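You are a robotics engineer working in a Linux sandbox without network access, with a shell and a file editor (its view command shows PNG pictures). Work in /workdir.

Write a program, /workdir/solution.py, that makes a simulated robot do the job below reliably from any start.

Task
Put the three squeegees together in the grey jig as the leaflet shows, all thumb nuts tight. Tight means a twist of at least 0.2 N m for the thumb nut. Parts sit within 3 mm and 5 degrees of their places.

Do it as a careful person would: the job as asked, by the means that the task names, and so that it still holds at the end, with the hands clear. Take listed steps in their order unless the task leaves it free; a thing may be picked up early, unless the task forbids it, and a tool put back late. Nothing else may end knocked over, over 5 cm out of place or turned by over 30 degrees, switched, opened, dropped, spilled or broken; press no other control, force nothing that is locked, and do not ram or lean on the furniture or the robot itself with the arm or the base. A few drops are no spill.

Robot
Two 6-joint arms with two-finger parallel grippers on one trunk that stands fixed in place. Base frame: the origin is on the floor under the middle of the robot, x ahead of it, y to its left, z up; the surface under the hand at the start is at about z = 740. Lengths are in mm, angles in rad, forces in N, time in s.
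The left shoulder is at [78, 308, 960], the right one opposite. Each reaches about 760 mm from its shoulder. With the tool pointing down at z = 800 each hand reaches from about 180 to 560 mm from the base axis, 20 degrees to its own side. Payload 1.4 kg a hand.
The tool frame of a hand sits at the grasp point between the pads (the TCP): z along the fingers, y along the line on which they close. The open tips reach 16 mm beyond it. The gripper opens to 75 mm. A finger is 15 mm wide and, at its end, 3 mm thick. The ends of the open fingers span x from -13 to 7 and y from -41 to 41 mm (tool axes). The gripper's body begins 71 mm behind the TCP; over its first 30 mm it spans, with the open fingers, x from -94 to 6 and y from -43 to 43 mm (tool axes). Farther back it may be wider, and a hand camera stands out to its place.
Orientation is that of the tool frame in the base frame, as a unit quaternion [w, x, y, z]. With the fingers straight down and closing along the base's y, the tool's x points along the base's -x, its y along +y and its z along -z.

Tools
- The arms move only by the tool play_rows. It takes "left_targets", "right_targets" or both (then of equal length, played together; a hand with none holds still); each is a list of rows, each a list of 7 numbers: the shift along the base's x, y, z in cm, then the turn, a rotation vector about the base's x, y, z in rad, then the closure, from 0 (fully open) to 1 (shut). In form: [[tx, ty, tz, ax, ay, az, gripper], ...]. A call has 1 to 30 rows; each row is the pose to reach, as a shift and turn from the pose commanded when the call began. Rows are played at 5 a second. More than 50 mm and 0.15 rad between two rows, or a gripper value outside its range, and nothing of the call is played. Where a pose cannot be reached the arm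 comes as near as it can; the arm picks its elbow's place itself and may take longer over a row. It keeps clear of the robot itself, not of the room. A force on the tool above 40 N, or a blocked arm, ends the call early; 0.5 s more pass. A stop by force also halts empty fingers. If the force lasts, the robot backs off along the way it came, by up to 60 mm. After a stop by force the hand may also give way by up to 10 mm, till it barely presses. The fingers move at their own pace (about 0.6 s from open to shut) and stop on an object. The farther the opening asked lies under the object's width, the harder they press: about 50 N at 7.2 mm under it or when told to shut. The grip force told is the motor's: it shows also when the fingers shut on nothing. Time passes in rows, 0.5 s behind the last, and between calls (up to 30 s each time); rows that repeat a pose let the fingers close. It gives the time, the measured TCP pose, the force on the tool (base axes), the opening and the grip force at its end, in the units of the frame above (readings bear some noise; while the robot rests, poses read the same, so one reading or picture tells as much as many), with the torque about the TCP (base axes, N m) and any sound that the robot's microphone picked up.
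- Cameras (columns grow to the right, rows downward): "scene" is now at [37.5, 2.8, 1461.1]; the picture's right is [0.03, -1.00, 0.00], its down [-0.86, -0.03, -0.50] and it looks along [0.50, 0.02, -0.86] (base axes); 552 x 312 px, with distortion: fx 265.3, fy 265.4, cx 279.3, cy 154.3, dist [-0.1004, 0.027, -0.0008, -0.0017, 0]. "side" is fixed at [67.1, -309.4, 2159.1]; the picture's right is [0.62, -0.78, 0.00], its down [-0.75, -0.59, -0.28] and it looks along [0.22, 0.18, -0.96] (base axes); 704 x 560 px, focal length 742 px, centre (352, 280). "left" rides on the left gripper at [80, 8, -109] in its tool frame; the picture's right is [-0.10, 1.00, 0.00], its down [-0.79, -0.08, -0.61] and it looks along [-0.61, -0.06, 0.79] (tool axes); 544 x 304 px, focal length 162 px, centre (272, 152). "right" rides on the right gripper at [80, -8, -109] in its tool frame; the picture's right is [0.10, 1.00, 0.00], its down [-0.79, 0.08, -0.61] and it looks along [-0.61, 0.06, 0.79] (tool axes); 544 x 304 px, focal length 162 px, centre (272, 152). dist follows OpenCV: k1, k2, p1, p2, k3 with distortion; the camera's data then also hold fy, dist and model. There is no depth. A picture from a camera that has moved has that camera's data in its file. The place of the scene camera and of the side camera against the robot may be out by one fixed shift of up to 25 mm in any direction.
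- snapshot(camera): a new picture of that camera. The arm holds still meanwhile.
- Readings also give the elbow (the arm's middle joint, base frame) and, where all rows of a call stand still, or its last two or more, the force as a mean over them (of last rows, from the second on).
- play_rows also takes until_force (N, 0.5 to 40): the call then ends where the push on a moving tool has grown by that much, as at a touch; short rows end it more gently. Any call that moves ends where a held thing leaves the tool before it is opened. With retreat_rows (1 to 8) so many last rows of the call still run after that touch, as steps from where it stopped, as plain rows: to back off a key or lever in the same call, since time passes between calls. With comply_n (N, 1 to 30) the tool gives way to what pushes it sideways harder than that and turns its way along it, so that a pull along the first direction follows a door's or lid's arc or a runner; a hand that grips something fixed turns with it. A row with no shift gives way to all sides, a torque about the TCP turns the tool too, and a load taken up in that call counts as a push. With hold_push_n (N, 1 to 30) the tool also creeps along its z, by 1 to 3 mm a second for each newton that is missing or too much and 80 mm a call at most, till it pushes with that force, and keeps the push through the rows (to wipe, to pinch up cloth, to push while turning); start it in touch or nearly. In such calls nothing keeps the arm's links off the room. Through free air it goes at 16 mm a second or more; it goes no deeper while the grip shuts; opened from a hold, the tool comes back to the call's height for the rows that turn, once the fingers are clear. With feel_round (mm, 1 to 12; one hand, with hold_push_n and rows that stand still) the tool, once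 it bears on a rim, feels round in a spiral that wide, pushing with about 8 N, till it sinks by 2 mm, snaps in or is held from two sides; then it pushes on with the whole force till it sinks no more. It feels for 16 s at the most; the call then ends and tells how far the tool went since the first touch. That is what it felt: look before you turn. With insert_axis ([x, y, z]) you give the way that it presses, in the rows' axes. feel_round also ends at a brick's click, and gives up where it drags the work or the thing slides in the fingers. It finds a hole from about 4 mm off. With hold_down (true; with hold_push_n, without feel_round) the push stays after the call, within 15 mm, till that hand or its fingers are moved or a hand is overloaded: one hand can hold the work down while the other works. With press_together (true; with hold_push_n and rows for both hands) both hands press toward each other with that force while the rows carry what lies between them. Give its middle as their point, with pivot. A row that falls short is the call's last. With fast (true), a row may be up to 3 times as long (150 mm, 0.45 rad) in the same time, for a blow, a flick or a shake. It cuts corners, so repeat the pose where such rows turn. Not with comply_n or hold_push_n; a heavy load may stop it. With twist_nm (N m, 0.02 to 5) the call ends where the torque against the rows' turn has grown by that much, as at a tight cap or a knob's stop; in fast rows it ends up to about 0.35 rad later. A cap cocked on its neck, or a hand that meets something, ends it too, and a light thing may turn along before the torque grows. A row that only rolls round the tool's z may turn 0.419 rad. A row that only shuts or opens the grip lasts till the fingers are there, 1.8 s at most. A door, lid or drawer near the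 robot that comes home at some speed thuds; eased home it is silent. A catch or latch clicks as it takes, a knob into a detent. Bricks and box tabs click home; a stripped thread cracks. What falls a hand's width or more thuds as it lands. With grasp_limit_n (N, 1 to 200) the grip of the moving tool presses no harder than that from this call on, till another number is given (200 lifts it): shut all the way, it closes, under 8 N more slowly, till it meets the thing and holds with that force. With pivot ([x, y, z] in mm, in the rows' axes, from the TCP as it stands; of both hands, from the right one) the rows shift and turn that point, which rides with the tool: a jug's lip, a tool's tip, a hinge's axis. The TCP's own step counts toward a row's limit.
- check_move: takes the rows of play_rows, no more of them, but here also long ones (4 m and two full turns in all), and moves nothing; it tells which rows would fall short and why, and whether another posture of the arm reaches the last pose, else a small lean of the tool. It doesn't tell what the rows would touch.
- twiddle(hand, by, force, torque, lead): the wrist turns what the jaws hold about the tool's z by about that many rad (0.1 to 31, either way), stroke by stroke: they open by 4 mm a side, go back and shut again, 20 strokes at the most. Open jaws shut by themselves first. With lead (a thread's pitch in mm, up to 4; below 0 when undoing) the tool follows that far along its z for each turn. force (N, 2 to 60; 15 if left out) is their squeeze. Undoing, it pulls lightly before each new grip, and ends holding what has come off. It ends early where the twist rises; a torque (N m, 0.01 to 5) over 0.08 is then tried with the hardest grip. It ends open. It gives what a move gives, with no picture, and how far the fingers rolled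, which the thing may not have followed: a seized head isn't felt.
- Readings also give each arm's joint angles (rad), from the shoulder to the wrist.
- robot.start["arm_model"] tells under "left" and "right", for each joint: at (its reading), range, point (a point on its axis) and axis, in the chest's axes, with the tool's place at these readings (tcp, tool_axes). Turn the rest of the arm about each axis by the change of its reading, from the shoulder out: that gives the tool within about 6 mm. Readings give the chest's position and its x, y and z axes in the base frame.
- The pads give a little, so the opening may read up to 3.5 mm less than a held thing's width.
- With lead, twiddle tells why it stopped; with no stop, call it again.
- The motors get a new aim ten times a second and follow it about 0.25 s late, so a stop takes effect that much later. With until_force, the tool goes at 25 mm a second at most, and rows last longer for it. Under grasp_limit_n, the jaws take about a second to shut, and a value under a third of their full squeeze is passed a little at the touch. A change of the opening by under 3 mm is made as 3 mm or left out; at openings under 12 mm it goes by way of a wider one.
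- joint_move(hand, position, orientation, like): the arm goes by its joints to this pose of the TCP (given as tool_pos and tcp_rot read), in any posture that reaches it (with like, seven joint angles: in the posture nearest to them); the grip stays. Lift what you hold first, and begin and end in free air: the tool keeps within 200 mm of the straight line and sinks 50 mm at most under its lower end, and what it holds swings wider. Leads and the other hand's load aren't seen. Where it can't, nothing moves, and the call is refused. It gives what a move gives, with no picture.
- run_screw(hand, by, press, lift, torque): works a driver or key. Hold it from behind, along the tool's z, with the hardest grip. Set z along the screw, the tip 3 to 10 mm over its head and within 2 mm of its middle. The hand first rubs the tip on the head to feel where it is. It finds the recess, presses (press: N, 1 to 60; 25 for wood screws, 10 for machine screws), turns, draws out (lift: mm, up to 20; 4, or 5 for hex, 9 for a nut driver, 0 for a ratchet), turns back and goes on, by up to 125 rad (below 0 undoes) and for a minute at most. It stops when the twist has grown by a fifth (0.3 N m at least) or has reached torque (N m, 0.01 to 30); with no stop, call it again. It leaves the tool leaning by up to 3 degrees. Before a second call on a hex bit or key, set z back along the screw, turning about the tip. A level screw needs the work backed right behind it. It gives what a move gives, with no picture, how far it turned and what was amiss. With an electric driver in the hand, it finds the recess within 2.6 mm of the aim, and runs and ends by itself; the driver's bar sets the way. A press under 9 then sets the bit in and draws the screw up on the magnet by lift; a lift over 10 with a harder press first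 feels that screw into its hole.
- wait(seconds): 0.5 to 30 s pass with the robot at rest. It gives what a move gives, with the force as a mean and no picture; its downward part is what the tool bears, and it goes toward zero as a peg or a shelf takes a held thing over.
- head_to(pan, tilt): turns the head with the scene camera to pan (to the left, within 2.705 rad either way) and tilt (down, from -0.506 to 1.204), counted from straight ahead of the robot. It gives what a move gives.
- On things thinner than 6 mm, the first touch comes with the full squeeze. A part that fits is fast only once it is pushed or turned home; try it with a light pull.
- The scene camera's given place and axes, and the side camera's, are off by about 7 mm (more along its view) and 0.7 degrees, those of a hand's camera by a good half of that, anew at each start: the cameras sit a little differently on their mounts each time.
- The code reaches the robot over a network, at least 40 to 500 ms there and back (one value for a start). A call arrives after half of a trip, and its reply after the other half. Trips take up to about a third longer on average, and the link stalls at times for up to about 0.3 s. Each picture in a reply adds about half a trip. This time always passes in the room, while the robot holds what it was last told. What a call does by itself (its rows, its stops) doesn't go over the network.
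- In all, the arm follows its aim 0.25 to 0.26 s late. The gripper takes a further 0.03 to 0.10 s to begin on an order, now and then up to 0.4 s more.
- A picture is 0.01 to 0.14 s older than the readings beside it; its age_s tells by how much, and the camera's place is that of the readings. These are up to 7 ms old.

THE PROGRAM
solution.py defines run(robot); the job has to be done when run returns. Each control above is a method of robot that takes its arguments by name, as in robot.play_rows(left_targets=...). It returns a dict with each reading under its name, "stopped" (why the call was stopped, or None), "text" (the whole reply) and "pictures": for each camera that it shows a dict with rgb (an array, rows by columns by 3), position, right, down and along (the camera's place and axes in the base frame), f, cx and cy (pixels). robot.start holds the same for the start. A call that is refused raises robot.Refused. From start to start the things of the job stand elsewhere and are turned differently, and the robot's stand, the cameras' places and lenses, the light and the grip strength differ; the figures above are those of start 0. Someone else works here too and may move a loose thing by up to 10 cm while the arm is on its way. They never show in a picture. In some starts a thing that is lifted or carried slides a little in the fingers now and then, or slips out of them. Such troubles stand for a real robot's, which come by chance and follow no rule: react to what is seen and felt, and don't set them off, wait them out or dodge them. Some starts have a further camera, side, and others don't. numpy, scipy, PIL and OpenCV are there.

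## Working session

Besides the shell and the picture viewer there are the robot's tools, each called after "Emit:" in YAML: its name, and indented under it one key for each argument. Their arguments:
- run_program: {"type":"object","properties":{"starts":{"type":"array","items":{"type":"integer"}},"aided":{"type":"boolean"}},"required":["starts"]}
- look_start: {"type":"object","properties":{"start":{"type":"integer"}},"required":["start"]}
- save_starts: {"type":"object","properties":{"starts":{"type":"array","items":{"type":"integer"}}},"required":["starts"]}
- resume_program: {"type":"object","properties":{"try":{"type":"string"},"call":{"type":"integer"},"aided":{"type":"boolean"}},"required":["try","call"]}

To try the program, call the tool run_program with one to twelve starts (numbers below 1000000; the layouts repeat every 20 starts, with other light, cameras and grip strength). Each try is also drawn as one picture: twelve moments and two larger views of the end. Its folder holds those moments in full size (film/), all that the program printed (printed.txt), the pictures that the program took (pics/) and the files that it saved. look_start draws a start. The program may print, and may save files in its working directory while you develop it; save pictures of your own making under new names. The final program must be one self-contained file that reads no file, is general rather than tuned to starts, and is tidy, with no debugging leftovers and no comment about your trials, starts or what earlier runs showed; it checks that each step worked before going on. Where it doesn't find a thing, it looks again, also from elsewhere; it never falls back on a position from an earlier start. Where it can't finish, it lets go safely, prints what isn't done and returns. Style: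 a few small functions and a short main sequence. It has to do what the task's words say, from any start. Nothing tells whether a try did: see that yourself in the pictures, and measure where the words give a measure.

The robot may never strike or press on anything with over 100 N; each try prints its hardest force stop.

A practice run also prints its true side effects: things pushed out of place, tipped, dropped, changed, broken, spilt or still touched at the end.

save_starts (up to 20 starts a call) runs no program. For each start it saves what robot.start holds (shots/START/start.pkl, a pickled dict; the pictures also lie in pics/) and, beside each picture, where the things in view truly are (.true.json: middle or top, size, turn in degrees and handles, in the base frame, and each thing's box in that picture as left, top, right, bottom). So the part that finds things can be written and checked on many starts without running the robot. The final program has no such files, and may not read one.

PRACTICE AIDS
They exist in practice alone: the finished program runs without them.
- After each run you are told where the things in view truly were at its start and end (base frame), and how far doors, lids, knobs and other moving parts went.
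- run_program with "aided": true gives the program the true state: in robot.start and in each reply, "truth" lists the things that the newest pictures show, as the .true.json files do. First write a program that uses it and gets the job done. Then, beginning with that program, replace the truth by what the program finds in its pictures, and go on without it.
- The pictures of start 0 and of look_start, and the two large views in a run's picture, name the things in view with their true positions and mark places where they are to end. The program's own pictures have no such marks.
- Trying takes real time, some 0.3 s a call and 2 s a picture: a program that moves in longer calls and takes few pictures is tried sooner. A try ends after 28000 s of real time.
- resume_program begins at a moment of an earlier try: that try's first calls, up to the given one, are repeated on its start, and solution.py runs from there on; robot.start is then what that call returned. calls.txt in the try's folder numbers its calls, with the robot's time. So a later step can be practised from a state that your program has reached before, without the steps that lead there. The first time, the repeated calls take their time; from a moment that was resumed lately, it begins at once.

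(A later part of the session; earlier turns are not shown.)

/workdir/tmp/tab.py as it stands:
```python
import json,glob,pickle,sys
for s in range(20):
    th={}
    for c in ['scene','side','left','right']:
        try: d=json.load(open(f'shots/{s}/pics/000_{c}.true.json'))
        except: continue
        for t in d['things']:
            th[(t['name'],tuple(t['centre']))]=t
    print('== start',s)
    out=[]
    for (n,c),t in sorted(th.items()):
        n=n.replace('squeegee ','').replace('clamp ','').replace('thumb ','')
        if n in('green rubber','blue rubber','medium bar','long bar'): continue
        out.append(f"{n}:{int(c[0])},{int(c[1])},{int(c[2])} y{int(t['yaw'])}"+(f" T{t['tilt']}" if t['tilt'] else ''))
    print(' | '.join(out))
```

```bash
cd /workdir; ls; wc -l dev/*.py; cat dev/core.py
```

```text
__pycache__
dev
lib0.py
pics
runs
shots
solution.py
start0
tmp
vis0.py
  119 dev/aid.py
   36 dev/ba.py
   94 dev/cal.py
  354 dev/core.py
   16 dev/dbg.py
   12 dev/t1.py
    2 dev/vis_compat.py
  633 total
import cv2
import numpy as np
from scipy.optimize import least_squares
from scipy.spatial.transform import Rotation

DEG = np.pi / 180
TABLE, MAT, RAIL, PLATE = 740., 749., 757., 16.
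LENGTHS, STUD_X, SLOT_Y, STUD_Y = (100, 150, 200), (30, 50, 70), (-89.9, 5.1, 100.1), -15
TIP = 16


class Trouble(Exception):
    """A step did not work."""


# ---------------------------------------------------------------- rigid poses

def rigid(shift=(0, 0, 0), turn=(0, 0, 0)):
    shift, turn = np.broadcast_arrays(np.array(shift, float), np.array(turn, float))
    pose = np.zeros(shift.shape[:-1] + (4, 4))
    pose[..., :3, :3] = Rotation.from_rotvec(turn.reshape(-1, 3)).as_matrix().reshape(pose[..., :3, :3].shape)
    pose[..., :3, 3], pose[..., 3, 3] = shift, 1
    return pose


def step(six):
    return rigid(six[..., :3], six[..., 3:])


def six(pose):
    turn = Rotation.from_matrix(pose[..., :3, :3].reshape(-1, 3, 3)).as_rotvec()
    return np.concatenate([pose[..., :3, 3], turn.reshape(pose.shape[:-2] + (3,))], -1)


inv = np.linalg.inv


def apply(pose, points):
    return np.asarray(points) @ np.swapaxes(pose[..., :3, :3], -1, -2) + (
        pose[:3, 3] if pose.ndim == 2 else pose[..., None, :3, 3])


def at(x=0, y=0, z=0, yaw=0):
    return rigid((x, y, z), (0, 0, yaw))


def yaw_of(pose):
    return np.arctan2(pose[1, 0], pose[0, 0])


def unit(v):
    return v / (np.linalg.norm(v, axis=-1, keepdims=True) + 1e-9)


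UP, DOWN = np.array([0, 0, 1.]), rigid(turn=(0, np.pi, 0))


# ---------------------------------------------------------------- shapes

class Shape:
    """Points on a thing's edges and its convex solids. An edge point is a place, a direction and the normals of
    the two faces that meet there; faint ones only show where they are part of the outline."""

    def __init__(self):
        self.edges, self.faint, self.solids = np.zeros((0, 4, 3)), np.zeros(0, bool), []

    def mark(self, rows, faint=False):
        self.edges = np.concatenate([self.edges, np.reshape(rows, (-1, 4, 3))])
        self.faint = np.concatenate([self.faint, np.broadcast_to(faint, len(rows))])
        return self

    def line(self, a, b, face1, face2, gap=2.5, faint=False):
        a, b = np.array(a, float), np.array(b, float)
        places = np.linspace(a, b, int(np.linalg.norm(b - a) / gap) + 2)[1:-1]
        return self.mark([[place, unit(b - a), face1, face2] for place in places], faint)

    def prism(self, profile, x0, x1, gap=2.5, faint=False):
        """A counter-clockwise (y, z) profile drawn out along x."""
        profile = np.array(profile, float)
        ahead = np.roll(profile, -1, 0)
        normals = unit(np.cross(np.c_[np.zeros(len(profile)), ahead - profile], [1, 0, 0]))
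        for k, (a, b) in enumerate(zip(profile, ahead)):
            self.line([x0, *a], [x1, *a], normals[k - 1], normals[k], gap, faint)
            self.line([x0, *a], [x0, *b], normals[k], [-1, 0, 0], gap, faint)
            self.line([x1, *a], [x1, *b], normals[k], [1, 0, 0], gap, faint)
        self.solids.append(np.c_[np.r_[normals, [[-1, 0, 0], [1, 0, 0]]], -np.r_[(normals[:, 1:] * profile).sum(1), -x0, x1]])
        return self

    def block(self, x0, x1, y0, y1, z0, z1, gap=2.5):
        return self.prism([(y0, z0), (y1, z0), (y1, z1), (y0, z1)], x0, x1, gap)

    def hole(self, centre, radius, count=16):
        return self.mark([[centre + radius * out, np.cross(UP, out), UP, -out] for out in spokes(count)])

    def lathe(self, profile, count):
        """A convex (radius, z) profile, from below, turned about z."""
        profile = np.array([(0, profile[0][1]), *profile, (0, profile[-1][1])], float)
        slopes = unit(np.diff(profile, axis=0))
        planes = []
        for out in spokes(count):
            side, axes = np.cross(UP, out), np.array([out, UP])
            corners, faces = profile @ axes, slopes[:, ::-1] * [1, -1] @ axes
            planes += [[*face, -face @ corner] for face, corner in zip(faces, corners)]
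            self.mark([[corner, side, below, above] for corner, below, above in zip(corners[1:], faces, faces[1:])], True)
            for a, b, face in zip(corners[1:], corners[2:-1], faces[1:]):
                self.line(a, b, face - side * np.pi / count, face + side * np.pi / count, 1.8, True)
        self.solids.append(np.array(planes))
        return self

    def add(self, other, pose=np.eye(4), edges=True):
        self.solids = self.solids + [planes @ inv(pose) for planes in other.solids]
        moved = other.edges @ pose[:3, :3].T
        moved[:, 0] += pose[:3, 3]
        return self.mark(moved, other.faint) if edges else self

    def hides(self, eye, points):
        hidden = np.zeros(len(points), bool)
        for planes in self.solids:
            start, slope = planes @ [*eye, 1] + .15, (points - eye) @ planes[:, :3].T + 1e-9
            cut = -start / slope
            hidden |= np.where(slope < 0, cut, 0).max(1) < np.where(slope > 0, cut, 1).min(1)
        return hidden


def spokes(count):
    return np.array([[np.cos(a), np.sin(a), 0] for a in np.arange(count) * 2 * np.pi / count])


D = dict(jx=129.2, jy=149.35, bw=8, bh=8, bl=28, c=.5, chw=2, chh=1.7, y0=-90, y1=5, y2=100, pl=16,
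         hw=28, hb=8, hr=20, hy=-2, cw=5, ch=5, sy=-15, sr=3, sh=34, sc=.6, he=0, s0=30, s1=50, s2=70,
         rw=21, rt=7, ry=9, rr=3.3, re=0, bw2=11, bt=5, br=3.3, be=0, nr=13, nc=1, nz=6, nk=8, nh=3.1)


def jig_shape(D=D):
    jig = Shape().block(-D['jx'], D['jx'], -D['jy'], D['jy'], 0, PLATE, 5)
    top = jig.edges[:, 0, 2] == PLATE
    jig.edges, jig.faint = jig.edges[top], jig.faint[top]
    wall = Shape().prism([(0, 0), (D['bw'], 0), (D['bw'], D['bh']), (D['chw'], D['bh']), (0, D['bh'] - D['chh'])], -D['bl'], 0, 2.6, True)
    for length, y in zip(LENGTHS, (D['y0'], D['y1'], D['y2'])):
        for quarter in range(4):
            along, across = (length / 2 + D['c'], 28 + D['c'])[::1 - 2 * (quarter % 2)]
            for end in (along + D['bw'], D['bl'] - D['bw'] - along):
                jig.add(wall, at(0, y, PLATE, quarter * np.pi / 2) @ at(end, across))
    return jig


def handle_shape(size, D=D):
    half, w = LENGTHS[size] / 2 + D['he'], D['hw']
    ridge = [(w, 0), (w, D['hr'] - D['ch']), (w - D['cw'], D['hr']), (D['hy'], D['hr'])]
    handle = Shape().prism([(-w, 0), *ridge, (D['hy'], D['hb']), (-w, D['hb'])], -half, half)
    handle.solids = Shape().block(-half, half, -w, w, 0, D['hb']).prism([(D['hy'], 0), *ridge], -half, half).solids
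    stud = Shape().lathe([(D['sr'], D['hb']), (D['sr'], D['sh'] - D['sc']), (D['sr'] - D['sc'], D['sh'])], 16)
    return handle.add(stud, at(-D['s%d' % size], D['sy'])).add(stud, at(D['s%d' % size], D['sy']))


def strip_shape(size, half_width, thickness, hole_y, r=3.3, e=0, D=D):
    strip = Shape().block(-LENGTHS[size] / 2 - e, LENGTHS[size] / 2 + e, -half_width, half_width, 0, thickness)
    for x in (-D['s%d' % size], D['s%d' % size]):
        strip.hole(np.array([x, hole_y, thickness]), r)
    return strip


def nut_shape(D=D):
    return Shape().lathe([(D['nk'], 0), (D['nk'], D['nz'])], 24).lathe(
        [(D['nr'], D['nz']), (D['nr'], 16 - D['nc']), (D['nr'] - D['nc'], 16)], 40).hole(UP * 16, D['nh'])


FINGER_BACK = [(5.74, 3, 14), (5.95, 4.52, 5), (5.24, 7.2, -8), (6.55, 11.18, -22), (6.13, 17.69, -36)]
FINGER_PAD = [(-5.24, 0, 15), (-18.3, 0, 0), (-30.96, 0, -20)]


def finger_shape(opening):
    fingers = Shape()
    for side in (-1, 1):
        for chain in (FINGER_BACK, FINGER_PAD, [(5, 0, 16.8), (5, 3, 16.8)], [(4.5, 0, 15.35), (-5.5, 0, 15.35)]):
            points = (np.array(chain) + [0, opening / 2, 0]) * [1, side, 1]
                fingers.line(a, b, [1, 0, -1], [-1, 0, 1], 2)
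    return fingers


# ---------------------------------------------------------------- pictures

class View:
    """A picture with its camera's pose in the room."""

    def __init__(self, picture, pose=None):
        self.data, self.rgb = picture, picture['rgb']
        self.light = cv2.GaussianBlur((self.rgb / 255).astype(np.float32) ** 2.2, (0, 0), .6)
        self.free = np.ones(self.rgb.shape[:2], np.float32)
        axes = np.transpose([picture['right'], picture['down'], picture['along']])
        self.pose = rigid(picture['position'], Rotation.from_matrix(axes).as_rotvec()) if pose is None else pose

    def pixels(self, points):
        """Points in the camera's frame -> pixels."""
        data = self.data
        x, y = (points[..., k] / np.maximum(points[..., 2], 1) for k in (0, 1))
        if 'dist' in data:
            k1, k2, p1, p2, k3 = data['dist']
            r = np.minimum(x * x + y * y, 3)
            gain = 1 + k1 * r + k2 * r ** 2 + k3 * r ** 3
            x, y = (x * gain + 2 * p1 * x * y + p2 * (r + 2 * x * x), y * gain + p1 * (r + 2 * y * y) + 2 * p2 * x * y)
        return np.stack([data['f'] * x + data['cx'] - .5, data.get('fy', data['f']) * y + data['cy'] - .5], -1)

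    def cover(self, points):
        """Leave out the part of the picture behind these points (camera frame)."""
        hull = cv2.convexHull(np.round(self.pixels(points)).astype(np.int32))
        cv2.fillConvexPoly(self.free, hull, 0)
        cv2.polylines(self.free, [hull], True, 0, 5)

    def outline(self, shape, seen):
        """The shape's edge points that show at this pose: points, pixels and normals in the picture."""
        points, along, face1, face2 = shape.edges.transpose(1, 0, 2)
        eye, local = inv(seen)[:3, 3], apply(seen, points)
        facing = [((eye - points) * face).sum(1) > 0 for face in (face1, face2)]
        spots = self.pixels(local)
        shown = np.flatnonzero(np.where(shape.faint, facing[0] ^ facing[1], facing[0] | facing[1]) & (local[:, 2] > 20) & (sample(self.free, spots[None])[0] > .99))
        shown = shown[~shape.hides(eye, points[shown])]
        tangent = unit(self.pixels(apply(seen, points[shown] + .1 * along[shown])) - spots[shown])
        self.shown = shown
        return points[shown], spots[shown], tangent[:, ::-1] * [1, -1]

    def edges_near(self, spots, normals, reach):
        """The strongest edge within reach of each spot, along its normal: its pixel and a weight."""
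        steps = np.arange(-reach - 1, reach + 1.01, .5)
        line = spots[:, None] + normals[:, None] * steps[:, None]
        colour = sum(sample(self.light, line + k * normals[:, None, ::-1] * [1, -1]) for k in (-1, 0, 1)) / 3
        slope = np.linalg.norm(colour[:, 2:] - colour[:, :-2], axis=2)
        contrast = 116 * slope[:, 1:-1] / (colour[:, 2:-2].mean(2) + .01) ** .55
        before, here, after, steps = slope[:, :-2], slope[:, 1:-1], slope[:, 2:], steps[2:-2]
        score = np.where((here >= before) & (here > after), contrast, 0) * np.exp(-.5 * (steps / reach) ** 2)
        best = np.arange(len(spots)), score.argmax(1)
        fine = np.clip((before - after)[best] / np.minimum((before - 2 * here + after)[best], -1e-6) / 4, -.5, .5)
        return spots + normals * (steps[best[1]] + fine)[:, None], np.clip((contrast[best] - 4) / 20, 0, 1) * (score[best] > 0)

    def fit(self, shape, guess, spread, reaches=(5, 4, 3, 2, 2, 1.5)):
        """Fit the shape's pose (camera frame) to the picture's edges: pose, share of edges met, information."""
        change, prior = np.zeros(6), np.diag(np.array(spread, float) ** -2)
        nudge = np.vstack([np.zeros(6), np.eye(6) * 1e-4])
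        for reach in reaches:
            points, spots, normals = self.outline(shape, guess @ step(change))
            if len(points) < 12:
                return guess, 0, prior
            found, weight = self.edges_near(spots, normals, reach)
            for _ in range(3):
                miss = ((self.pixels(apply(guess @ step(change + nudge), points)) - found) * normals).sum(-1)
                slope, trust = (miss[1:] - miss[0]) * 1e4, 4 * weight / (1 + (4 * miss[0] / reach) ** 2)
                information = (slope * trust) @ slope.T
                change -= np.linalg.solve(information + prior, (slope * trust) @ miss[0] + prior @ change)
        return guess @ step(change), np.mean((abs(miss[0]) < .7) & (weight > .2)), information + prior


def sample(image, spots):
    if not spots.size:
        return np.zeros(spots.shape[:-1] + image.shape[2:])
    return cv2.remap(image, spots.astype(np.float32), None, cv2.INTER_LINEAR)


# ---------------------------------------------------------------- arms

class Arm:
    """One arm. Poses are true ones: the readings are corrected by what its camera has taught."""

    def __init__(self, robot, side):
        self.robot, self.side, self.reply, self.closure = robot, side, robot.start, 0.
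        model, chest = robot.start['arm_model'][side], np.array(robot.start['chest position'])
        self.used = [k for k, (low, high) in enumerate(model['range']) if low < high]
        self.zero, self.range, self.points, self.axes = (
            np.array(model[key])[self.used] for key in ('at', 'range', 'point', 'axis'))
        self.points, self.axes = self.points + chest, unit(self.axes)
        self.range[2, 0] = .4                                   # keep the elbow bent
        self.rest = rigid(model['tcp'] + chest, Rotation.from_matrix(np.transpose(model['tool_axes'])).as_rotvec())
        self.mount = inv(self.rest) @ View(robot.start['pictures'][side]).pose
        self.errors = np.zeros(18)                              # base (6), joints (6), camera mount (6)
        self.base, self.aim = self.points[0, :2], self.angles()

    def read(self, name):
        return np.array(self.reply[f'{self.side}_{name}'], float)

    def chain(self, angles):
        """The tool's pose as the motors reckon it."""
        turns = rigid(turn=self.axes * (angles - self.zero)[..., None])
        turns[..., :3, 3] = self.points - (turns[..., :3, :3] @ self.points[..., None])[..., 0]
        pose = self.rest
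        for k in range(5, -1, -1):
            pose = turns[..., k, :, :] @ pose
        return pose

    def angles(self):
        """The joint angles, refined by the finer reading of the tool's place."""
        angles = self.read('joint angles')[self.used]
        places = self.chain(angles + np.vstack([np.zeros(6), np.eye(6) * 1e-4]))[:, :3, 3]
        return angles + np.linalg.pinv((places[1:] - places[0]).T * 1e4) @ (self.read('tool_pos') - places[0])

    def tool(self, angles=None, errors=None):
        angles, errors = self.angles() if angles is None else angles, self.errors if errors is None else errors
        shoulder = rigid(self.points[1])
        return shoulder @ step(errors[..., :6]) @ inv(shoulder) @ self.chain(angles + errors[..., 6:12])

    def lens(self, errors=None):
        """The camera's pose in the tool's frame."""
        return self.mount @ step((self.errors if errors is None else errors)[..., 12:])

    def solve(self, goal):
        """Joint angles that bring the tool to the goal, or None."""
        wrist = apply(goal, [-44, 0, -240])[:2] - self.base
        heading = np.arctan2(wrist[1], wrist[0])
        roll = (yaw_of(goal) - heading) % (2 * np.pi) - np.pi
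        angles = np.array([heading * self.axes[0, 2], .6, 1.4, 1., 1.57, np.clip(roll, -2, 2) * -self.axes[0, 2]])
        low, high = self.range[:, 0] + .03, self.range[:, 1] - .03
        for _ in range(25):
            miss = six(inv(goal) @ self.tool(angles + np.vstack([np.zeros(6), np.eye(6) * 1e-5]))) * [1, 1, 1, 200, 200, 200]
            if np.linalg.norm(miss[0]) < .02:
                return angles
            change = np.linalg.lstsq((miss[1:] - miss[0]).T * 1e5, miss[0], rcond=None)[0]
            angles = np.clip(angles - change * min(1, .4 / abs(change).max()), low, high)
        return None

    def go(self, *goals, opening=None, pace=35, rest=0, **limits):
        """Move through the goals, evenly in the joints. Returns why it stopped early, or None."""
        if opening is not None:
            self.closure = float(np.clip(1 - opening / 75, 0, 1))
        path = [self.aim]
        for goal in goals:
            angles = self.solve(goal)
            if angles is None:
                raise Trouble(f'a place is out of the {self.side} arm\'s reach')
            trial = self.chain(np.linspace(path[-1], angles, 9))
            moves = six(inv(trial[:-1]) @ trial[1:]) * 8
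            rows = max(np.linalg.norm(moves[:, :3], axis=1).max() / pace, np.linalg.norm(moves[:, 3:], axis=1).max() / .13)
            path += list(np.linspace(path[-1], angles, int(rows) + 2)[1:])
        poses = self.chain(np.array(path + path[-1:] * (rest if goals else max(rest, 1))))
        for first in range(0, len(poses) - 1, 20):
            start, ahead = poses[first], poses[first + 1:first + 21]
            turns = six(ahead @ inv(start))[:, 3:]
            rows = np.c_[(ahead[:, :3, 3] - start[:3, 3]) / 10, turns, np.full(len(ahead), self.closure)]
            self.reply = self.robot.play_rows(**{f'{self.side}_targets': rows.tolist()}, **limits)
            if self.reply['stopped']:
                break
        # The aim is lost at a stop; otherwise the readings only keep it from drifting.
        self.aim = path[-1] + (self.angles() - path[-1]) * (1 if self.reply['stopped'] else .2)
        return self.reply['stopped']

    def look(self):
        """A picture from the hand's camera, with the gripper itself left out."""
        view = View(self.robot.snapshot(camera=self.side)['pictures'][self.side], self.tool() @ self.lens())
        half, to_camera = self.read('grip_width') / 2, inv(self.lens())
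        for side in (-1, 1):
            tip = np.array(FINGER_BACK[:3] + FINGER_PAD + [(6, 0, 17), (6, 3, 17)])
            root = np.array(FINGER_BACK[2:] + FINGER_PAD[2:] + [(6, 0, -8), (6, 27, -54), (6, 24, -71), (-60, 0, -71)])
            for points in (tip, root):
                view.cover(apply(to_camera, (points + [0, half, 0]) * [1, side, 1]))
        view.cover(apply(to_camera, [(x, y, z) for x in (6, -94) for y in (-48, 48) for z in (-60, -100)]))
        return view
```

```bash
cd /workdir; cat dev/cal.py; cat dev/aid.py; cat dev/dbg.py
```

```text
from core import *
JIG = jig_shape()
LOOSE = (30, 30, 30, .2, .2, .2)
FLAT = (20, 20, 3, .01, .01, .3)


def tool_pose(place, yaw=0, lean=0, towards=0):
    """Fingers down, turned by yaw, their tips leaning towards a heading."""
    return rigid(place, lean * np.array([np.sin(towards), -np.cos(towards), 0])) @ at(yaw=yaw) @ DOWN


def edge_scores(view, shape, guess, poses):
    """How well each of the poses near the guess (camera frame) lies on the picture's edges."""
    points, _, normals = view.outline(shape, guess)
    points, normals = points[::len(points) // 150 + 1], normals[::len(points) // 150 + 1]
    soft = cv2.GaussianBlur(np.log(view.rgb.astype(np.float32) + 12), (0, 0), 1.3)
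    spots = view.pixels(apply(poses, points))
    slope = sum(sample(cv2.Sobel(soft, -1, 1 - k, k) * view.free[..., None] / 8, spots) * normals[:, k, None] for k in (0, 1))
    return np.minimum(np.linalg.norm(slope, axis=2), .15).mean(1)


def grid(*axes):
    return np.stack(np.meshgrid(*axes), -1).reshape(-1, len(axes))


def sight_jig(view, jig, wide):
    """The jig's pose in a camera whose own pose is rough."""
    guess = inv(view.pose) @ jig
    starts = [guess]
    if wide:
        turns = grid(np.arange(-9, 9.1, .75), np.arange(-9, 9.1, .75), np.arange(-6, 6.1, 1.5)) * DEG
        poses = rigid(turn=turns) @ guess
        scores = edge_scores(view, JIG, guess, poses)
        for _ in range(4):
            starts.append(poses[scores.argmax()])
            scores[np.linalg.norm(turns - turns[scores.argmax()], axis=1) < 2 * DEG] = 0
    return max((view.fit(JIG, start, LOOSE, (8, 6, 4, 3, 2, 2, 1.5)) for start in starts), key=lambda fit: fit[1])


ERROR_SPREAD = np.r_[15, 15, 8, .015, .015, .04, [.05] * 6, 2.3, 2.3, 4.7, [.004] * 3]


def calibrate(arm, jig, log=None):
    """Learn the arm's errors from views of the jig and of its own fingers."""
    offset = jig[:2, 3] - arm.base
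    heading, inward = np.arctan2(offset[1], offset[0]), -np.sign(arm.base[1])
    sightings, pictures, fingers = [], [], []

    def misses(errors):
        rows = [errors / ERROR_SPREAD]
        rows += [root @ six(inv(seen) @ inv(arm.lens(errors))) for seen, root in fingers]
        angles, seen, root = (np.array(column) for column in zip(*sightings))
        rows += list((root @ six(inv(arm.tool(angles, errors) @ arm.lens(errors) @ seen) @ jig)[..., None])[..., 0])
        return np.concatenate(rows)

    for turn, back, height, lean, towards in (
            (0, 100, 930, 0, 0), (30, 80, 850, 0, 0), (70, 80, 880, 0, 0), (50, 30, 820, 20, 0),
            (20, 130, 840, 20, 90), (0, 200, 870, 15, 0), (-25, 180, 930, 0, 0), (-50, 130, 900, 10, -90),
            (-85, 80, 860, 0, 0), (-70, 60, 820, 20, 0), (-45, 90, 840, 20, -90), (-10, 70, 820, 0, 0)):
        yaw = heading - inward * turn * DEG
        place = np.r_[jig[:2, 3] - back * np.array([np.cos(yaw), np.sin(yaw)]), height]
        goal = within_reach(arm, tool_pose(place, yaw, lean * DEG, heading - inward * towards * DEG))
        if goal is None:
            continue
        arm.go(goal, opening=75)
        view = arm.look()
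        pictures.append(view.rgb)
        seen, share, information = sight_jig(view, jig, len(sightings) < 4)
        if log: log(view, seen, share)
        if share > .6 and (len(sightings) < 3 or np.linalg.norm(six(inv(jig) @ view.pose @ seen) * [1, 1, 1, 200, 200, 200]) < 20):
            scatter = inv(information) + np.diag(np.square([.7, .7, .7, .0025, .0025, .0025]))
            sightings.append((arm.angles(), seen, np.linalg.cholesky(inv(scatter)).T))
            arm.errors = least_squares(misses, arm.errors, x_scale=ERROR_SPREAD, loss='soft_l1', f_scale=2).x
    own = View({**view.data, 'rgb': np.mean(pictures, 0)})
    shape, nominal = finger_shape(arm.read('grip_width')), inv(arm.mount)
    seen, share, information = max((own.fit(shape, rigid(shift) @ nominal, (3, 3, 4, .004, .004, .004), (6, 4, 3, 2, 2, 1.5))
                                    for shift in grid((-3, 3), (-3, 3), (-5, 5))), key=lambda fit: fit[1])
    if log: log('before fingers', arm.errors[12:], six(inv(arm.mount) @ inv(seen)), share)
    if log: log(own, seen, share, shape)
    fingers.append((seen, np.linalg.cholesky(inv(inv(information) + np.diag(np.square([.2, .2, .3, .003, .003, .003])))).T))
    result = least_squares(misses, arm.errors, x_scale=ERROR_SPREAD, loss='soft_l1', f_scale=2)
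    arm.errors = result.x
    return len(sightings), np.sqrt(np.mean(result.fun ** 2))


def within_reach(arm, goal):
    """The goal, drawn towards the arm's base as far as it takes."""
    nearer = np.r_[unit(arm.base - goal[:2, 3]), 0]
    goals = (rigid(nearer * way) @ goal for way in range(0, 240, 15))
    return next((goal for goal in goals if arm.solve(goal) is not None), None)


def park(arm):
    arm.go(tool_pose([260, 1.6 * arm.base[1], 960], .7 * np.sign(arm.base[1])))
from dbg import *
from cal import *
class Spy:
    """keeps the truth"""
    def __init__(s,r): s.r=r;s.start=r.start;s.truth={};s.nuts=[];s.eat(r.start)
    def eat(s,rep):
        if rep.get('truth'):
            n=[t for t in rep['truth'] if 'nut' in t['name']]
            for t in rep['truth']: s.truth[t['name'].replace('squeegee ','').replace('clamp ','')]=t
            s.nuts=n
        return rep
    def __getattr__(s,k): return lambda **kw: s.eat(getattr(s.r,k)(**kw))
    def all(s): s.snapshot(camera='side');return s
    def show(s,*names):
        s.all()
        for n in names:
            for t in (s.nuts if n=='nuts' else [s.truth[n]]): print('   T',n,t['centre'],t['yaw'],t['tilt'])
    def pose(s,n): return tpose(s.truth[n])
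def state(a,t=''):
    print(t,fmt(a.tool()@DOWN),'F',a.read('contact_force'),'T',a.read('wrist_torque'),'w',a.read('grip_width'),a.read('gripper_force'),'t',a.reply['clock'],a.reply['stopped'] or '')
def save(name,im): cv2.imwrite(name+'.png',im)
def setup(robot,sides=('left','right'),verbose=False):
    import os
    r=Spy(robot);arms=[Arm(r,h) for h in('left','right')]
    for a in arms: park(a)
    for a in arms:
        if a.side not in sides: continue
        for k in range(3):
            ims=[]
            def log(*x):
                if not verbose:return
                if isinstance(x[0],str): print(*x);return
                v,seen,share=x[:3];print(' view',round(share,2),d6(inv(jig)@v.pose@seen));ims.append(draw(v,[(x[3] if len(x)>3 else JIG,seen)],1.5))
            jig=r.all().pose('jig');res=calibrate(a,jig,log)
            print(a.side,res,a.errors[:3],a.errors[3:12]/DEG,a.errors[12:15],a.errors[15:]/DEG)
            if ims:
                while len(ims)%3: ims.append(ims[0]*0)
                save('cal_'+a.side,np.vstack([np.hstack(ims[i:i+3]) for i in range(0,len(ims),3)]))
            if np.abs(r.all().pose('jig')-jig).max()<1.5: break
            a.errors[:]=0;print('jig moved',fmt(jig),fmt(r.pose('jig')))
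        park(a)
    pickle.dump([a.errors for a in arms],open('cal.pkl','wb'))
    return r,arms
def resume(robot,run):
    r=Spy(robot);s0=pickle.load(open(f'/workdir/runs/{run}/start.pkl','rb'));now=r.start;r.start=s0
    arms=[Arm(r,h) for h in('left','right')]
    for a,e in zip(arms,pickle.load(open(f'/workdir/runs/{run}/cal.pkl','rb'))): a.errors=e;a.reply=now;a.aim=a.angles()
    return r,arms
SIZES=('short','medium','long');COLS=('blue','green','orange')
HANDLE=[handle_shape(i) for i in range(3)];RUBBER=[strip_shape(i,21,7,9) for i in range(3)];BAR=[strip_shape(i,11,5,0) for i in range(3)]
N=[0]
def shot(v,items,name,crop=(130,20,420,230),k=3):
    im=draw(v,items,k,False);x0,y0,x1,y1=crop;N[0]+=1;save('v%02d_%s'%(N[0],name),im[y0*k:y1*k,x0*k:x1*k])
def locate(a,shape,guess,name='',spread=FLAT,v=None,reaches=(8,6,4,3,2,2,1.5)):
    v=v or a.look();seen,share,_=v.fit(shape,inv(v.pose)@guess,spread,reaches);shot(v,[(shape,seen)],name)
    print('  loc',name,round(share,2),d6(inv(guess)@v.pose@seen));return v.pose@seen
def settle(a,goal,tol=.3,n=5):
    for k in range(n):
        if np.linalg.norm(a.tool()[:3,3]-goal[:3,3])<tol: break
        a.go(goal)
    print('  settle',k,d6(inv(goal)@a.tool()))
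def up(M,h): return rigid((0,0,h))@M
def grasps(y,z,x=0):
    for lean in (0,8,-8,15,-15,22,-22,30,-30):
        for flip in (0,np.pi):
            yield at(0,y,z,flip)@DOWN@rigid((x,0,0),(0,lean*DEG,0))@rigid((0,0,-TIP))
def choose(a,src,dst,y,z,x=0):
    for g in grasps(y,z,x):
        if all(a.solve(up(P@g,h)) is not None for P in(src,dst) for h in(0,60)): return g
    raise Trouble('no grasp')
def carry(a,goal,h=860,**kw):
    c=a.tool();a.go(up(c,max(0,h-c[2,3])),up(goal,max(0,h-goal[2,3])),goal,**kw)
def pick(a,shape,src,g,width,name,force=200):
    carry(a,up(src@g,45),opening=min(75,width+30))
    src=locate(a,shape,src,name+'_src')
    a.go(up(src@g,16),opening=width+12);src=locate(a,shape,src,name+'_src2');settle(a,up(src@g,16),.5,3)
    a.go(src@g,pace=8);state(a,' down')
    a.go(opening=0,rest=3,grasp_limit_n=force);state(a,' shut');hold=inv(a.tool())@src
    a.go(up(a.tool(),50),pace=15)
    return inv(a.tool())@locate(a,shape,a.tool()@hold,name+'_held',(3,3,3,.05,.05,.05),reaches=(5,4,3,2,2,1.5))
SEAT={'rubber':at(0,-24,8),'bar':at(0,-15,15)}
def work(levels):
    w=Shape().add(JIG)
    for i,n in enumerate(levels):
        slot=at(0,SLOT_Y[i],PLATE)
        if n>0:w.add(HANDLE[i],slot)
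        if n>1:w.add(RUBBER[i],slot@SEAT['rubber'])
        if n>2:w.add(BAR[i],slot@SEAT['bar'])
    return w
def cover(v,a,sh,hold): v.cover(apply(inv(a.lens())@hold,sh.edges[:,0]))
def find_handle(a,v,jig,levels,i):
    w=work(levels);jig=locate(a,w,jig,'work',v=v);slot=at(0,SLOT_Y[i],PLATE)
    sh=Shape().add(HANDLE[i]).add(w,inv(slot),False)
    return jig,locate(a,sh,jig@slot,'handle',(.6,.6,.2,.001,.001,.008),v,(2,1.5,1.5))

NUT=nut_shape()
def call(a,name,**kw):
    a.reply=getattr(a.robot,name)(**kw);a.aim=a.angles();return a.reply
def short(t): return ' / '.join(l for l in t.splitlines() if not l.startswith(('left_','right_','chest','head','clock')))[:700]
def sweep(a,S):
    """longest run of reachable yaws"""
    off=S[:2,3]-a.base;mid=np.arctan2(off[1],off[0]);ys=mid+np.arange(-130,131,10)*DEG
    ok=[a.solve(at(*S[:3,3],y)@DOWN) is not None for y in ys];best=(0,0);s=None
    for k,o in enumerate(ok+[False]):
        if o and s is None:s=k
        if not o and s is not None:
            if k-s>best[1]-best[0]:best=(s,k)
            s=None
    return ys[best[0]:best[1]][::-1]
def shove(a,p0,p1):
    p0,p1=np.array(p0,float),np.array(p1,float);hd=np.arctan2(*(p1-p0)[1::-1]);rad=np.arctan2(*(p0[:2]-a.base)[::-1])
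    for lean in range(0,41,5):
        for flip in(-90,90):
            P=[tool_pose(p,hd+flip*DEG,lean*DEG,rad)@rigid((0,0,-TIP)) for p in np.linspace(p0,p1,7)]
            if all(a.solve(p) is not None for p in P+[up(P[0],40),up(P[-1],40)]):
                print('shove lean',lean,flip);carry(a,up(P[0],40),opening=0);a.go(P[0],pace=8);state(a,' dn')
                for p in P[1:]: a.go(p,pace=6);print('   ',(a.tool()[:3,3]-p[:3,3]),a.read('contact_force'),a.reply['stopped'] or '')
                a.go(rigid(unit(p0-p1)*8)@P[-1]);a.go(up(a.tool(),40));return
    raise Trouble('no shove')
from core import *
import core,pickle,time
np.set_printoptions(precision=2,suppress=True,linewidth=170)
def draw(view,items,k=3,mask=True):
    rgb=view.rgb.astype(np.uint8)
    im=cv2.resize(rgb[...,::-1],None,fx=k,fy=k,interpolation=cv2.INTER_CUBIC)
    if mask:
        cs,_=cv2.findContours((cv2.resize(view.free,None,fx=k,fy=k)<.5).astype(np.uint8),cv2.RETR_LIST,cv2.CHAIN_APPROX_NONE);cv2.drawContours(im,cs,-1,(255,255,0),1)
    for (sh,M),col in zip(items,[(0,0,255),(255,0,255),(0,255,255),(255,0,0)]*9):
        for p in view.outline(sh,M)[1]: cv2.circle(im,tuple(np.round(((p+.5)*k-.5)*8).astype(int)),8,col,-1,cv2.LINE_AA,3)
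    return im
def tpose(t): return at(*(np.array(t['centre'])-[0,0,t['size'][2]/2]),t['yaw']*DEG)
def fmt(M): 
    v=six(at(yaw=-yaw_of(M))@M);return '(%.1f %.1f %.1f y%.1f t%.1f %.1f)'%(*M[:3,3],yaw_of(M)/DEG,v[3]/DEG,v[4]/DEG)
def d6(M):
    v=six(M);return '[%.2f %.2f %.2f | %.2f %.2f %.2f]'%(*v[:3],*(v[3:]/DEG))
```

```bash
cd /workdir; cat solution.py; python3 tmp/tab.py; cat tmp/mont.py
```

```text
import sys;sys.path.insert(0,'/workdir/dev')
from aid import *
def run(robot):
    r,(L,R)=resume(robot,'009_start1')
    jig=r.all().pose('jig');p=apply(jig,[0,-90+28+10,PLATE+4]);shove(L,p,p+[-90,0,0]);r.show('jig','short handle')
    jig=r.pose('jig');p=apply(jig,[0,-150-10,5]);shove(L,p,p+[90,0,0]);r.show('jig','short handle')
    jig=r.pose('jig');p=apply(jig,[0,-90+28+10,PLATE+4]);shove(L,p,p+[-70,0,0]);r.show('jig','short handle')
    i=2;n='long handle';jig=r.pose('jig');slot=at(0,SLOT_Y[i],PLATE);src=r.pose(n)
    G=(at(70,-15,23,y*DEG)@DOWN@rigid(turn=(0,l*DEG,0))@rigid((0,0,-TIP)) for l in(-20,20) for y in range(0,360,15))
    g=next(g for g in G if all(L.solve(up(P@g,h)) is not None for P in(src,jig@slot) for h in(0,60)));print(d6(g))
    hold=pick(L,HANDLE[i],src,g,6,'stud');print(d6(inv(hold)@inv(g)))
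    carry(L,up(jig@slot@inv(hold),45));v=L.look();hold=inv(L.tool())@locate(L,HANDLE[i],L.tool()@hold,'held',(2,2,2,.05,.05,.05),v,(4,3,2,1.5))
    cover(v,L,HANDLE[i],hold);jig=locate(L,work([1,1,0]),jig,'jig',v=v)
    L.go(up(jig@slot@inv(hold),12));L.go(up(jig@slot@inv(hold),-2),pace=3);state(L);L.go(opening=20,rest=2);L.go(up(L.tool(),40));r.show(n,'jig');park(L)
    n='orange rubber';p=apply(r.pose(n),[0,21+14,0]);shove(R,p,p+[-30,0,0]);r.show(n,'green rubber');park(R)
== start 0
long handle:624,318,766 y-91 | medium handle:527,240,766 y-88 | orange rubber:636,-367,760 y-89 | short bar:333,-371,759 y-89 | short handle:440,237,766 y-88 | jig:500,-50,752 y-90 | nut:312,343,757 y95 | nut:320,298,757 y-5 | nut:380,276,757 y171 | nut:445,371,752 y81 T52 | nut:506,383,748 y176 | nut:540,131,757 y-157
== start 1
long handle:576,360,766 y-95 | medium handle:489,367,766 y-95 | orange rubber:587,-223,760 y-87 | short bar:284,-241,759 y-87 | short handle:402,375,766 y-95 | jig:450,50,752 y-90 | nut:293,330,757 y109 | nut:332,377,757 y-73 | nut:347,246,752 y173 T51 | nut:367,484,757 y55 | nut:396,257,757 y120 | nut:495,478,757 y-47
== start 2
long handle:579,451,766 y95 | medium handle:463,424,766 y-98 | orange rubber:533,-181,760 y-90 | short bar:230,-184,759 y-90 | short handle:372,432,766 y97 | jig:400,100,752 y-90 | nut:203,273,753 y-84 T90 | nut:232,328,757 y39 | nut:301,288,757 y-85 | nut:363,516,757 y-178 | nut:375,348,757 y149 | nut:473,288,757 y-94
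== start 3
long handle:662,469,766 y-90 | medium handle:542,388,766 y-91 | orange rubber:633,-184,760 y-91 | short bar:331,-177,759 y-91 | short handle:455,389,766 y-91 | jig:500,100,752 y-90 | nut:307,465,753 y-91 T90 | nut:336,332,757 y-81 | nut:421,287,757 y-28 | nut:421,511,757 y80 | nut:505,511,757 y-25 | nut:584,520,752 y-178 T48
== start 4
long handle:635,395,766 y-90 | medium handle:548,395,766 y-90 | orange rubber:634,-226,760 y-88 | short bar:331,-237,759 y-88 | short handle:425,374,766 y95 | jig:500,100,752 y-90 | nut:329,274,757 y90 | nut:377,534,753 y-3 T90 | nut:416,255,753 y-173 T90 | nut:429,504,757 y-34 | nut:479,530,750 y40 T13 | nut:556,283,757 y118
== start 5
long handle:638,404,766 y-89 | medium handle:551,402,766 y-89 | orange rubber:630,-183,760 y-90 | short bar:327,-184,759 y-90 | short handle:414,418,766 y89 | jig:456,110,752 y92 | nut:328,458,757 y17 | nut:342,512,757 y-114 | nut:349,358,757 y26 | nut:444,539,753 y179 T90 | nut:486,308,757 y151 | nut:567,520,757 y-57
== start 6
long handle:580,327,766 y-85 | medium handle:493,320,766 y-85 | orange rubber:586,-311,760 y-96 | short bar:284,-282,759 y-96 | short handle:407,312,766 y-85 | jig:450,0,752 y-90 | nut:272,301,757 y-32 | nut:348,256,757 y67 | nut:353,429,757 y-59 | nut:387,388,757 y3 | nut:434,432,757 y-122 | nut:516,182,753 y4 T90
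== start 7
long handle:631,351,766 y88 | medium handle:603,191,766 y-170 | orange rubber:638,-290,760 y-86 | short bar:336,-311,759 y-86 | short handle:461,295,766 y-90 | jig:500,0,752 y-90 | nut:332,432,749 y65 T13 | nut:373,261,757 y58 | nut:437,200,757 y15 | nut:465,406,757 y-1 | nut:487,183,757 y25 | nut:561,354,757 y31
== start 8
long handle:584,249,766 y-90 | medium handle:494,355,766 y99 | orange rubber:598,-363,760 y-91 | short bar:295,-361,759 y-91 | short handle:410,248,766 y-90 | jig:450,-50,752 y-90 | nut:290,113,750 y-122 T14 | nut:292,323,757 y-83 | nut:301,261,757 y105 | nut:314,380,752 y-32 T52 | nut:339,184,757 y-57 | nut:499,140,757 y-19
== start 9
long handle:548,328,766 y-87 | medium handle:448,299,766 y-87 | orange rubber:544,-301,760 y-90 | short bar:241,-301,759 y-90 | short handle:361,294,766 y-87 | jig:400,0,752 y-90 | nut:209,330,753 y-86 T90 | nut:209,402,751 y-26 T49 | nut:221,216,752 y-24 T51 | nut:308,209,757 y-73 | nut:389,209,757 y-154 | nut:407,432,750 y36 T14
== start 10
long handle:634,415,766 y-87 | medium handle:547,410,766 y-87 | orange rubber:655,-234,760 y-90 | short bar:352,-232,759 y-90 | short handle:460,405,766 y-87 | jig:500,50,752 y-90 | nut:322,289,752 y133 T53 | nut:331,452,757 y-123 | nut:386,340,757 y44 | nut:458,294,757 y-64 | nut:484,225,748 y-67 | nut:585,305,757 y-86
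== start 11
long handle:671,477,766 y100 | medium handle:539,405,766 y-92 | orange rubber:639,-196,760 y-90 | short bar:336,-194,759 y-90 | short handle:367,392,766 y-106 | jig:500,100,752 y-90 | nut:331,289,757 y62 | nut:371,520,757 y94 | nut:438,518,757 y-96 | nut:448,260,748 y17 | nut:512,267,753 y177 T90 | nut:607,319,757 y-91
== start 12
long handle:578,464,766 y-92 | medium handle:498,395,766 y-90 | orange rubber:598,-226,760 y-91 | short bar:295,-221,759 y-91 | short handle:411,395,766 y-90 | jig:450,100,752 y-90 | nut:260,303,753 y87 T90 | nut:287,349,757 y-62 | nut:344,365,757 y27 | nut:356,506,757 y118 | nut:481,513,757 y-71 | nut:571,250,753 y1 T90
== start 13
long handle:630,311,766 y-86 | medium handle:543,305,766 y-86 | orange rubber:637,-319,760 y-93 | short bar:334,-303,759 y-93 | short handle:445,335,766 y171 | jig:500,0,752 y-90 | nut:360,183,757 y103 | nut:378,401,757 y109 | nut:434,206,757 y-89 | nut:447,444,753 y4 T90 | nut:454,263,757 y-2 | nut:558,187,757 y-62
== start 14
long handle:629,294,766 y-90 | medium handle:542,294,766 y-90 | orange rubber:641,-311,760 y-85 | short bar:339,-337,759 y-85 | short handle:455,295,766 y-90 | jig:500,0,752 y-90 | nut:306,280,753 y90 T90 | nut:309,212,750 y0 T13 | nut:398,284,757 y-170 | nut:432,412,757 y-46 | nut:484,184,757 y116 | nut:528,406,757 y-26
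== start 15
long handle:636,373,766 y-103 | medium handle:534,291,766 y-94 | orange rubber:629,-309,760 y-91 | short bar:326,-306,759 y-91 | short handle:447,297,766 y-94 | jig:500,0,752 y-90 | nut:312,214,757 y20 | nut:346,416,757 y-84 | nut:379,168,752 y-33 T52 | nut:446,377,757 y-164 | nut:595,148,753 y-5 T90 | nut:645,180,757 y141
== start 16
long handle:632,258,766 y-90 | medium handle:548,359,766 y86 | orange rubber:638,-353,760 y-90 | short bar:335,-351,759 y-90 | short handle:458,259,766 y-90 | jig:500,-50,752 y-90 | nut:311,335,750 y136 T13 | nut:365,289,757 y125 | nut:388,236,757 y172 | nut:414,142,757 y73 | nut:439,383,757 y177 | nut:491,152,757 y40
== start 17
long handle:665,333,766 y127 | medium handle:536,290,766 y-89 | orange rubber:651,-297,760 y-88 | short bar:348,-307,759 y-88 | short handle:449,289,766 y-89 | jig:500,0,752 y-90 | nut:325,260,757 y50 | nut:337,163,757 y86 | nut:365,425,753 y4 T90 | nut:380,212,757 y171 | nut:382,302,757 y94 | nut:476,170,757 y-73
== start 18
long handle:639,297,763 y93 T11 | medium handle:498,245,766 y-90 | orange rubber:584,-338,760 y-93 | short bar:282,-322,759 y-93 | short handle:411,245,766 y-90 | jig:450,-50,752 y-90 | nut:266,202,752 y149 T51 | nut:297,315,757 y-172 | nut:314,390,753 y180 T90 | nut:376,361,757 y-8 | nut:430,328,757 y71 | nut:477,356,757 y-171
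== start 19
long handle:578,252,766 y-87 | medium handle:492,248,766 y-87 | orange rubber:596,-339,760 y-87 | short bar:293,-355,759 y-87 | short handle:405,244,766 y-87 | jig:450,-50,752 y-90 | nut:247,230,753 y96 T90 | nut:278,127,757 y11 | nut:405,384,748 y94 | nut:417,134,757 y164 | nut:473,356,757 y-19 | nut:488,143,757 y14
import cv2,sys,numpy as np,os
# mont.py out cols scale [crop x0,y0,x1,y1 or -] files...
out,cols,k,crop=sys.argv[1],int(sys.argv[2]),float(sys.argv[3]),sys.argv[4]
ims=[]
for f in sys.argv[5:]:
    im=cv2.imread(f)
    if crop!='-':
        x0,y0,x1,y1=map(int,crop.split(','));im=im[y0:y1,x0:x1]
    im=cv2.resize(im,None,fx=k,fy=k,interpolation=cv2.INTER_CUBIC)
    cv2.putText(im,os.path.basename(f)[:-4],(3,14),0,.5,(0,255,255),1)
    ims.append(im)
H=max(i.shape[0] for i in ims);W=max(i.shape[1] for i in ims)
ims=[cv2.copyMakeBorder(i,0,H-i.shape[0],0,W-i.shape[1],0) for i in ims]
while len(ims)%cols: ims.append(np.zeros_like(ims[0]))
cv2.imwrite(out,np.vstack([np.hstack(ims[r:r+cols]) for r in range(0,len(ims),cols)]))
```

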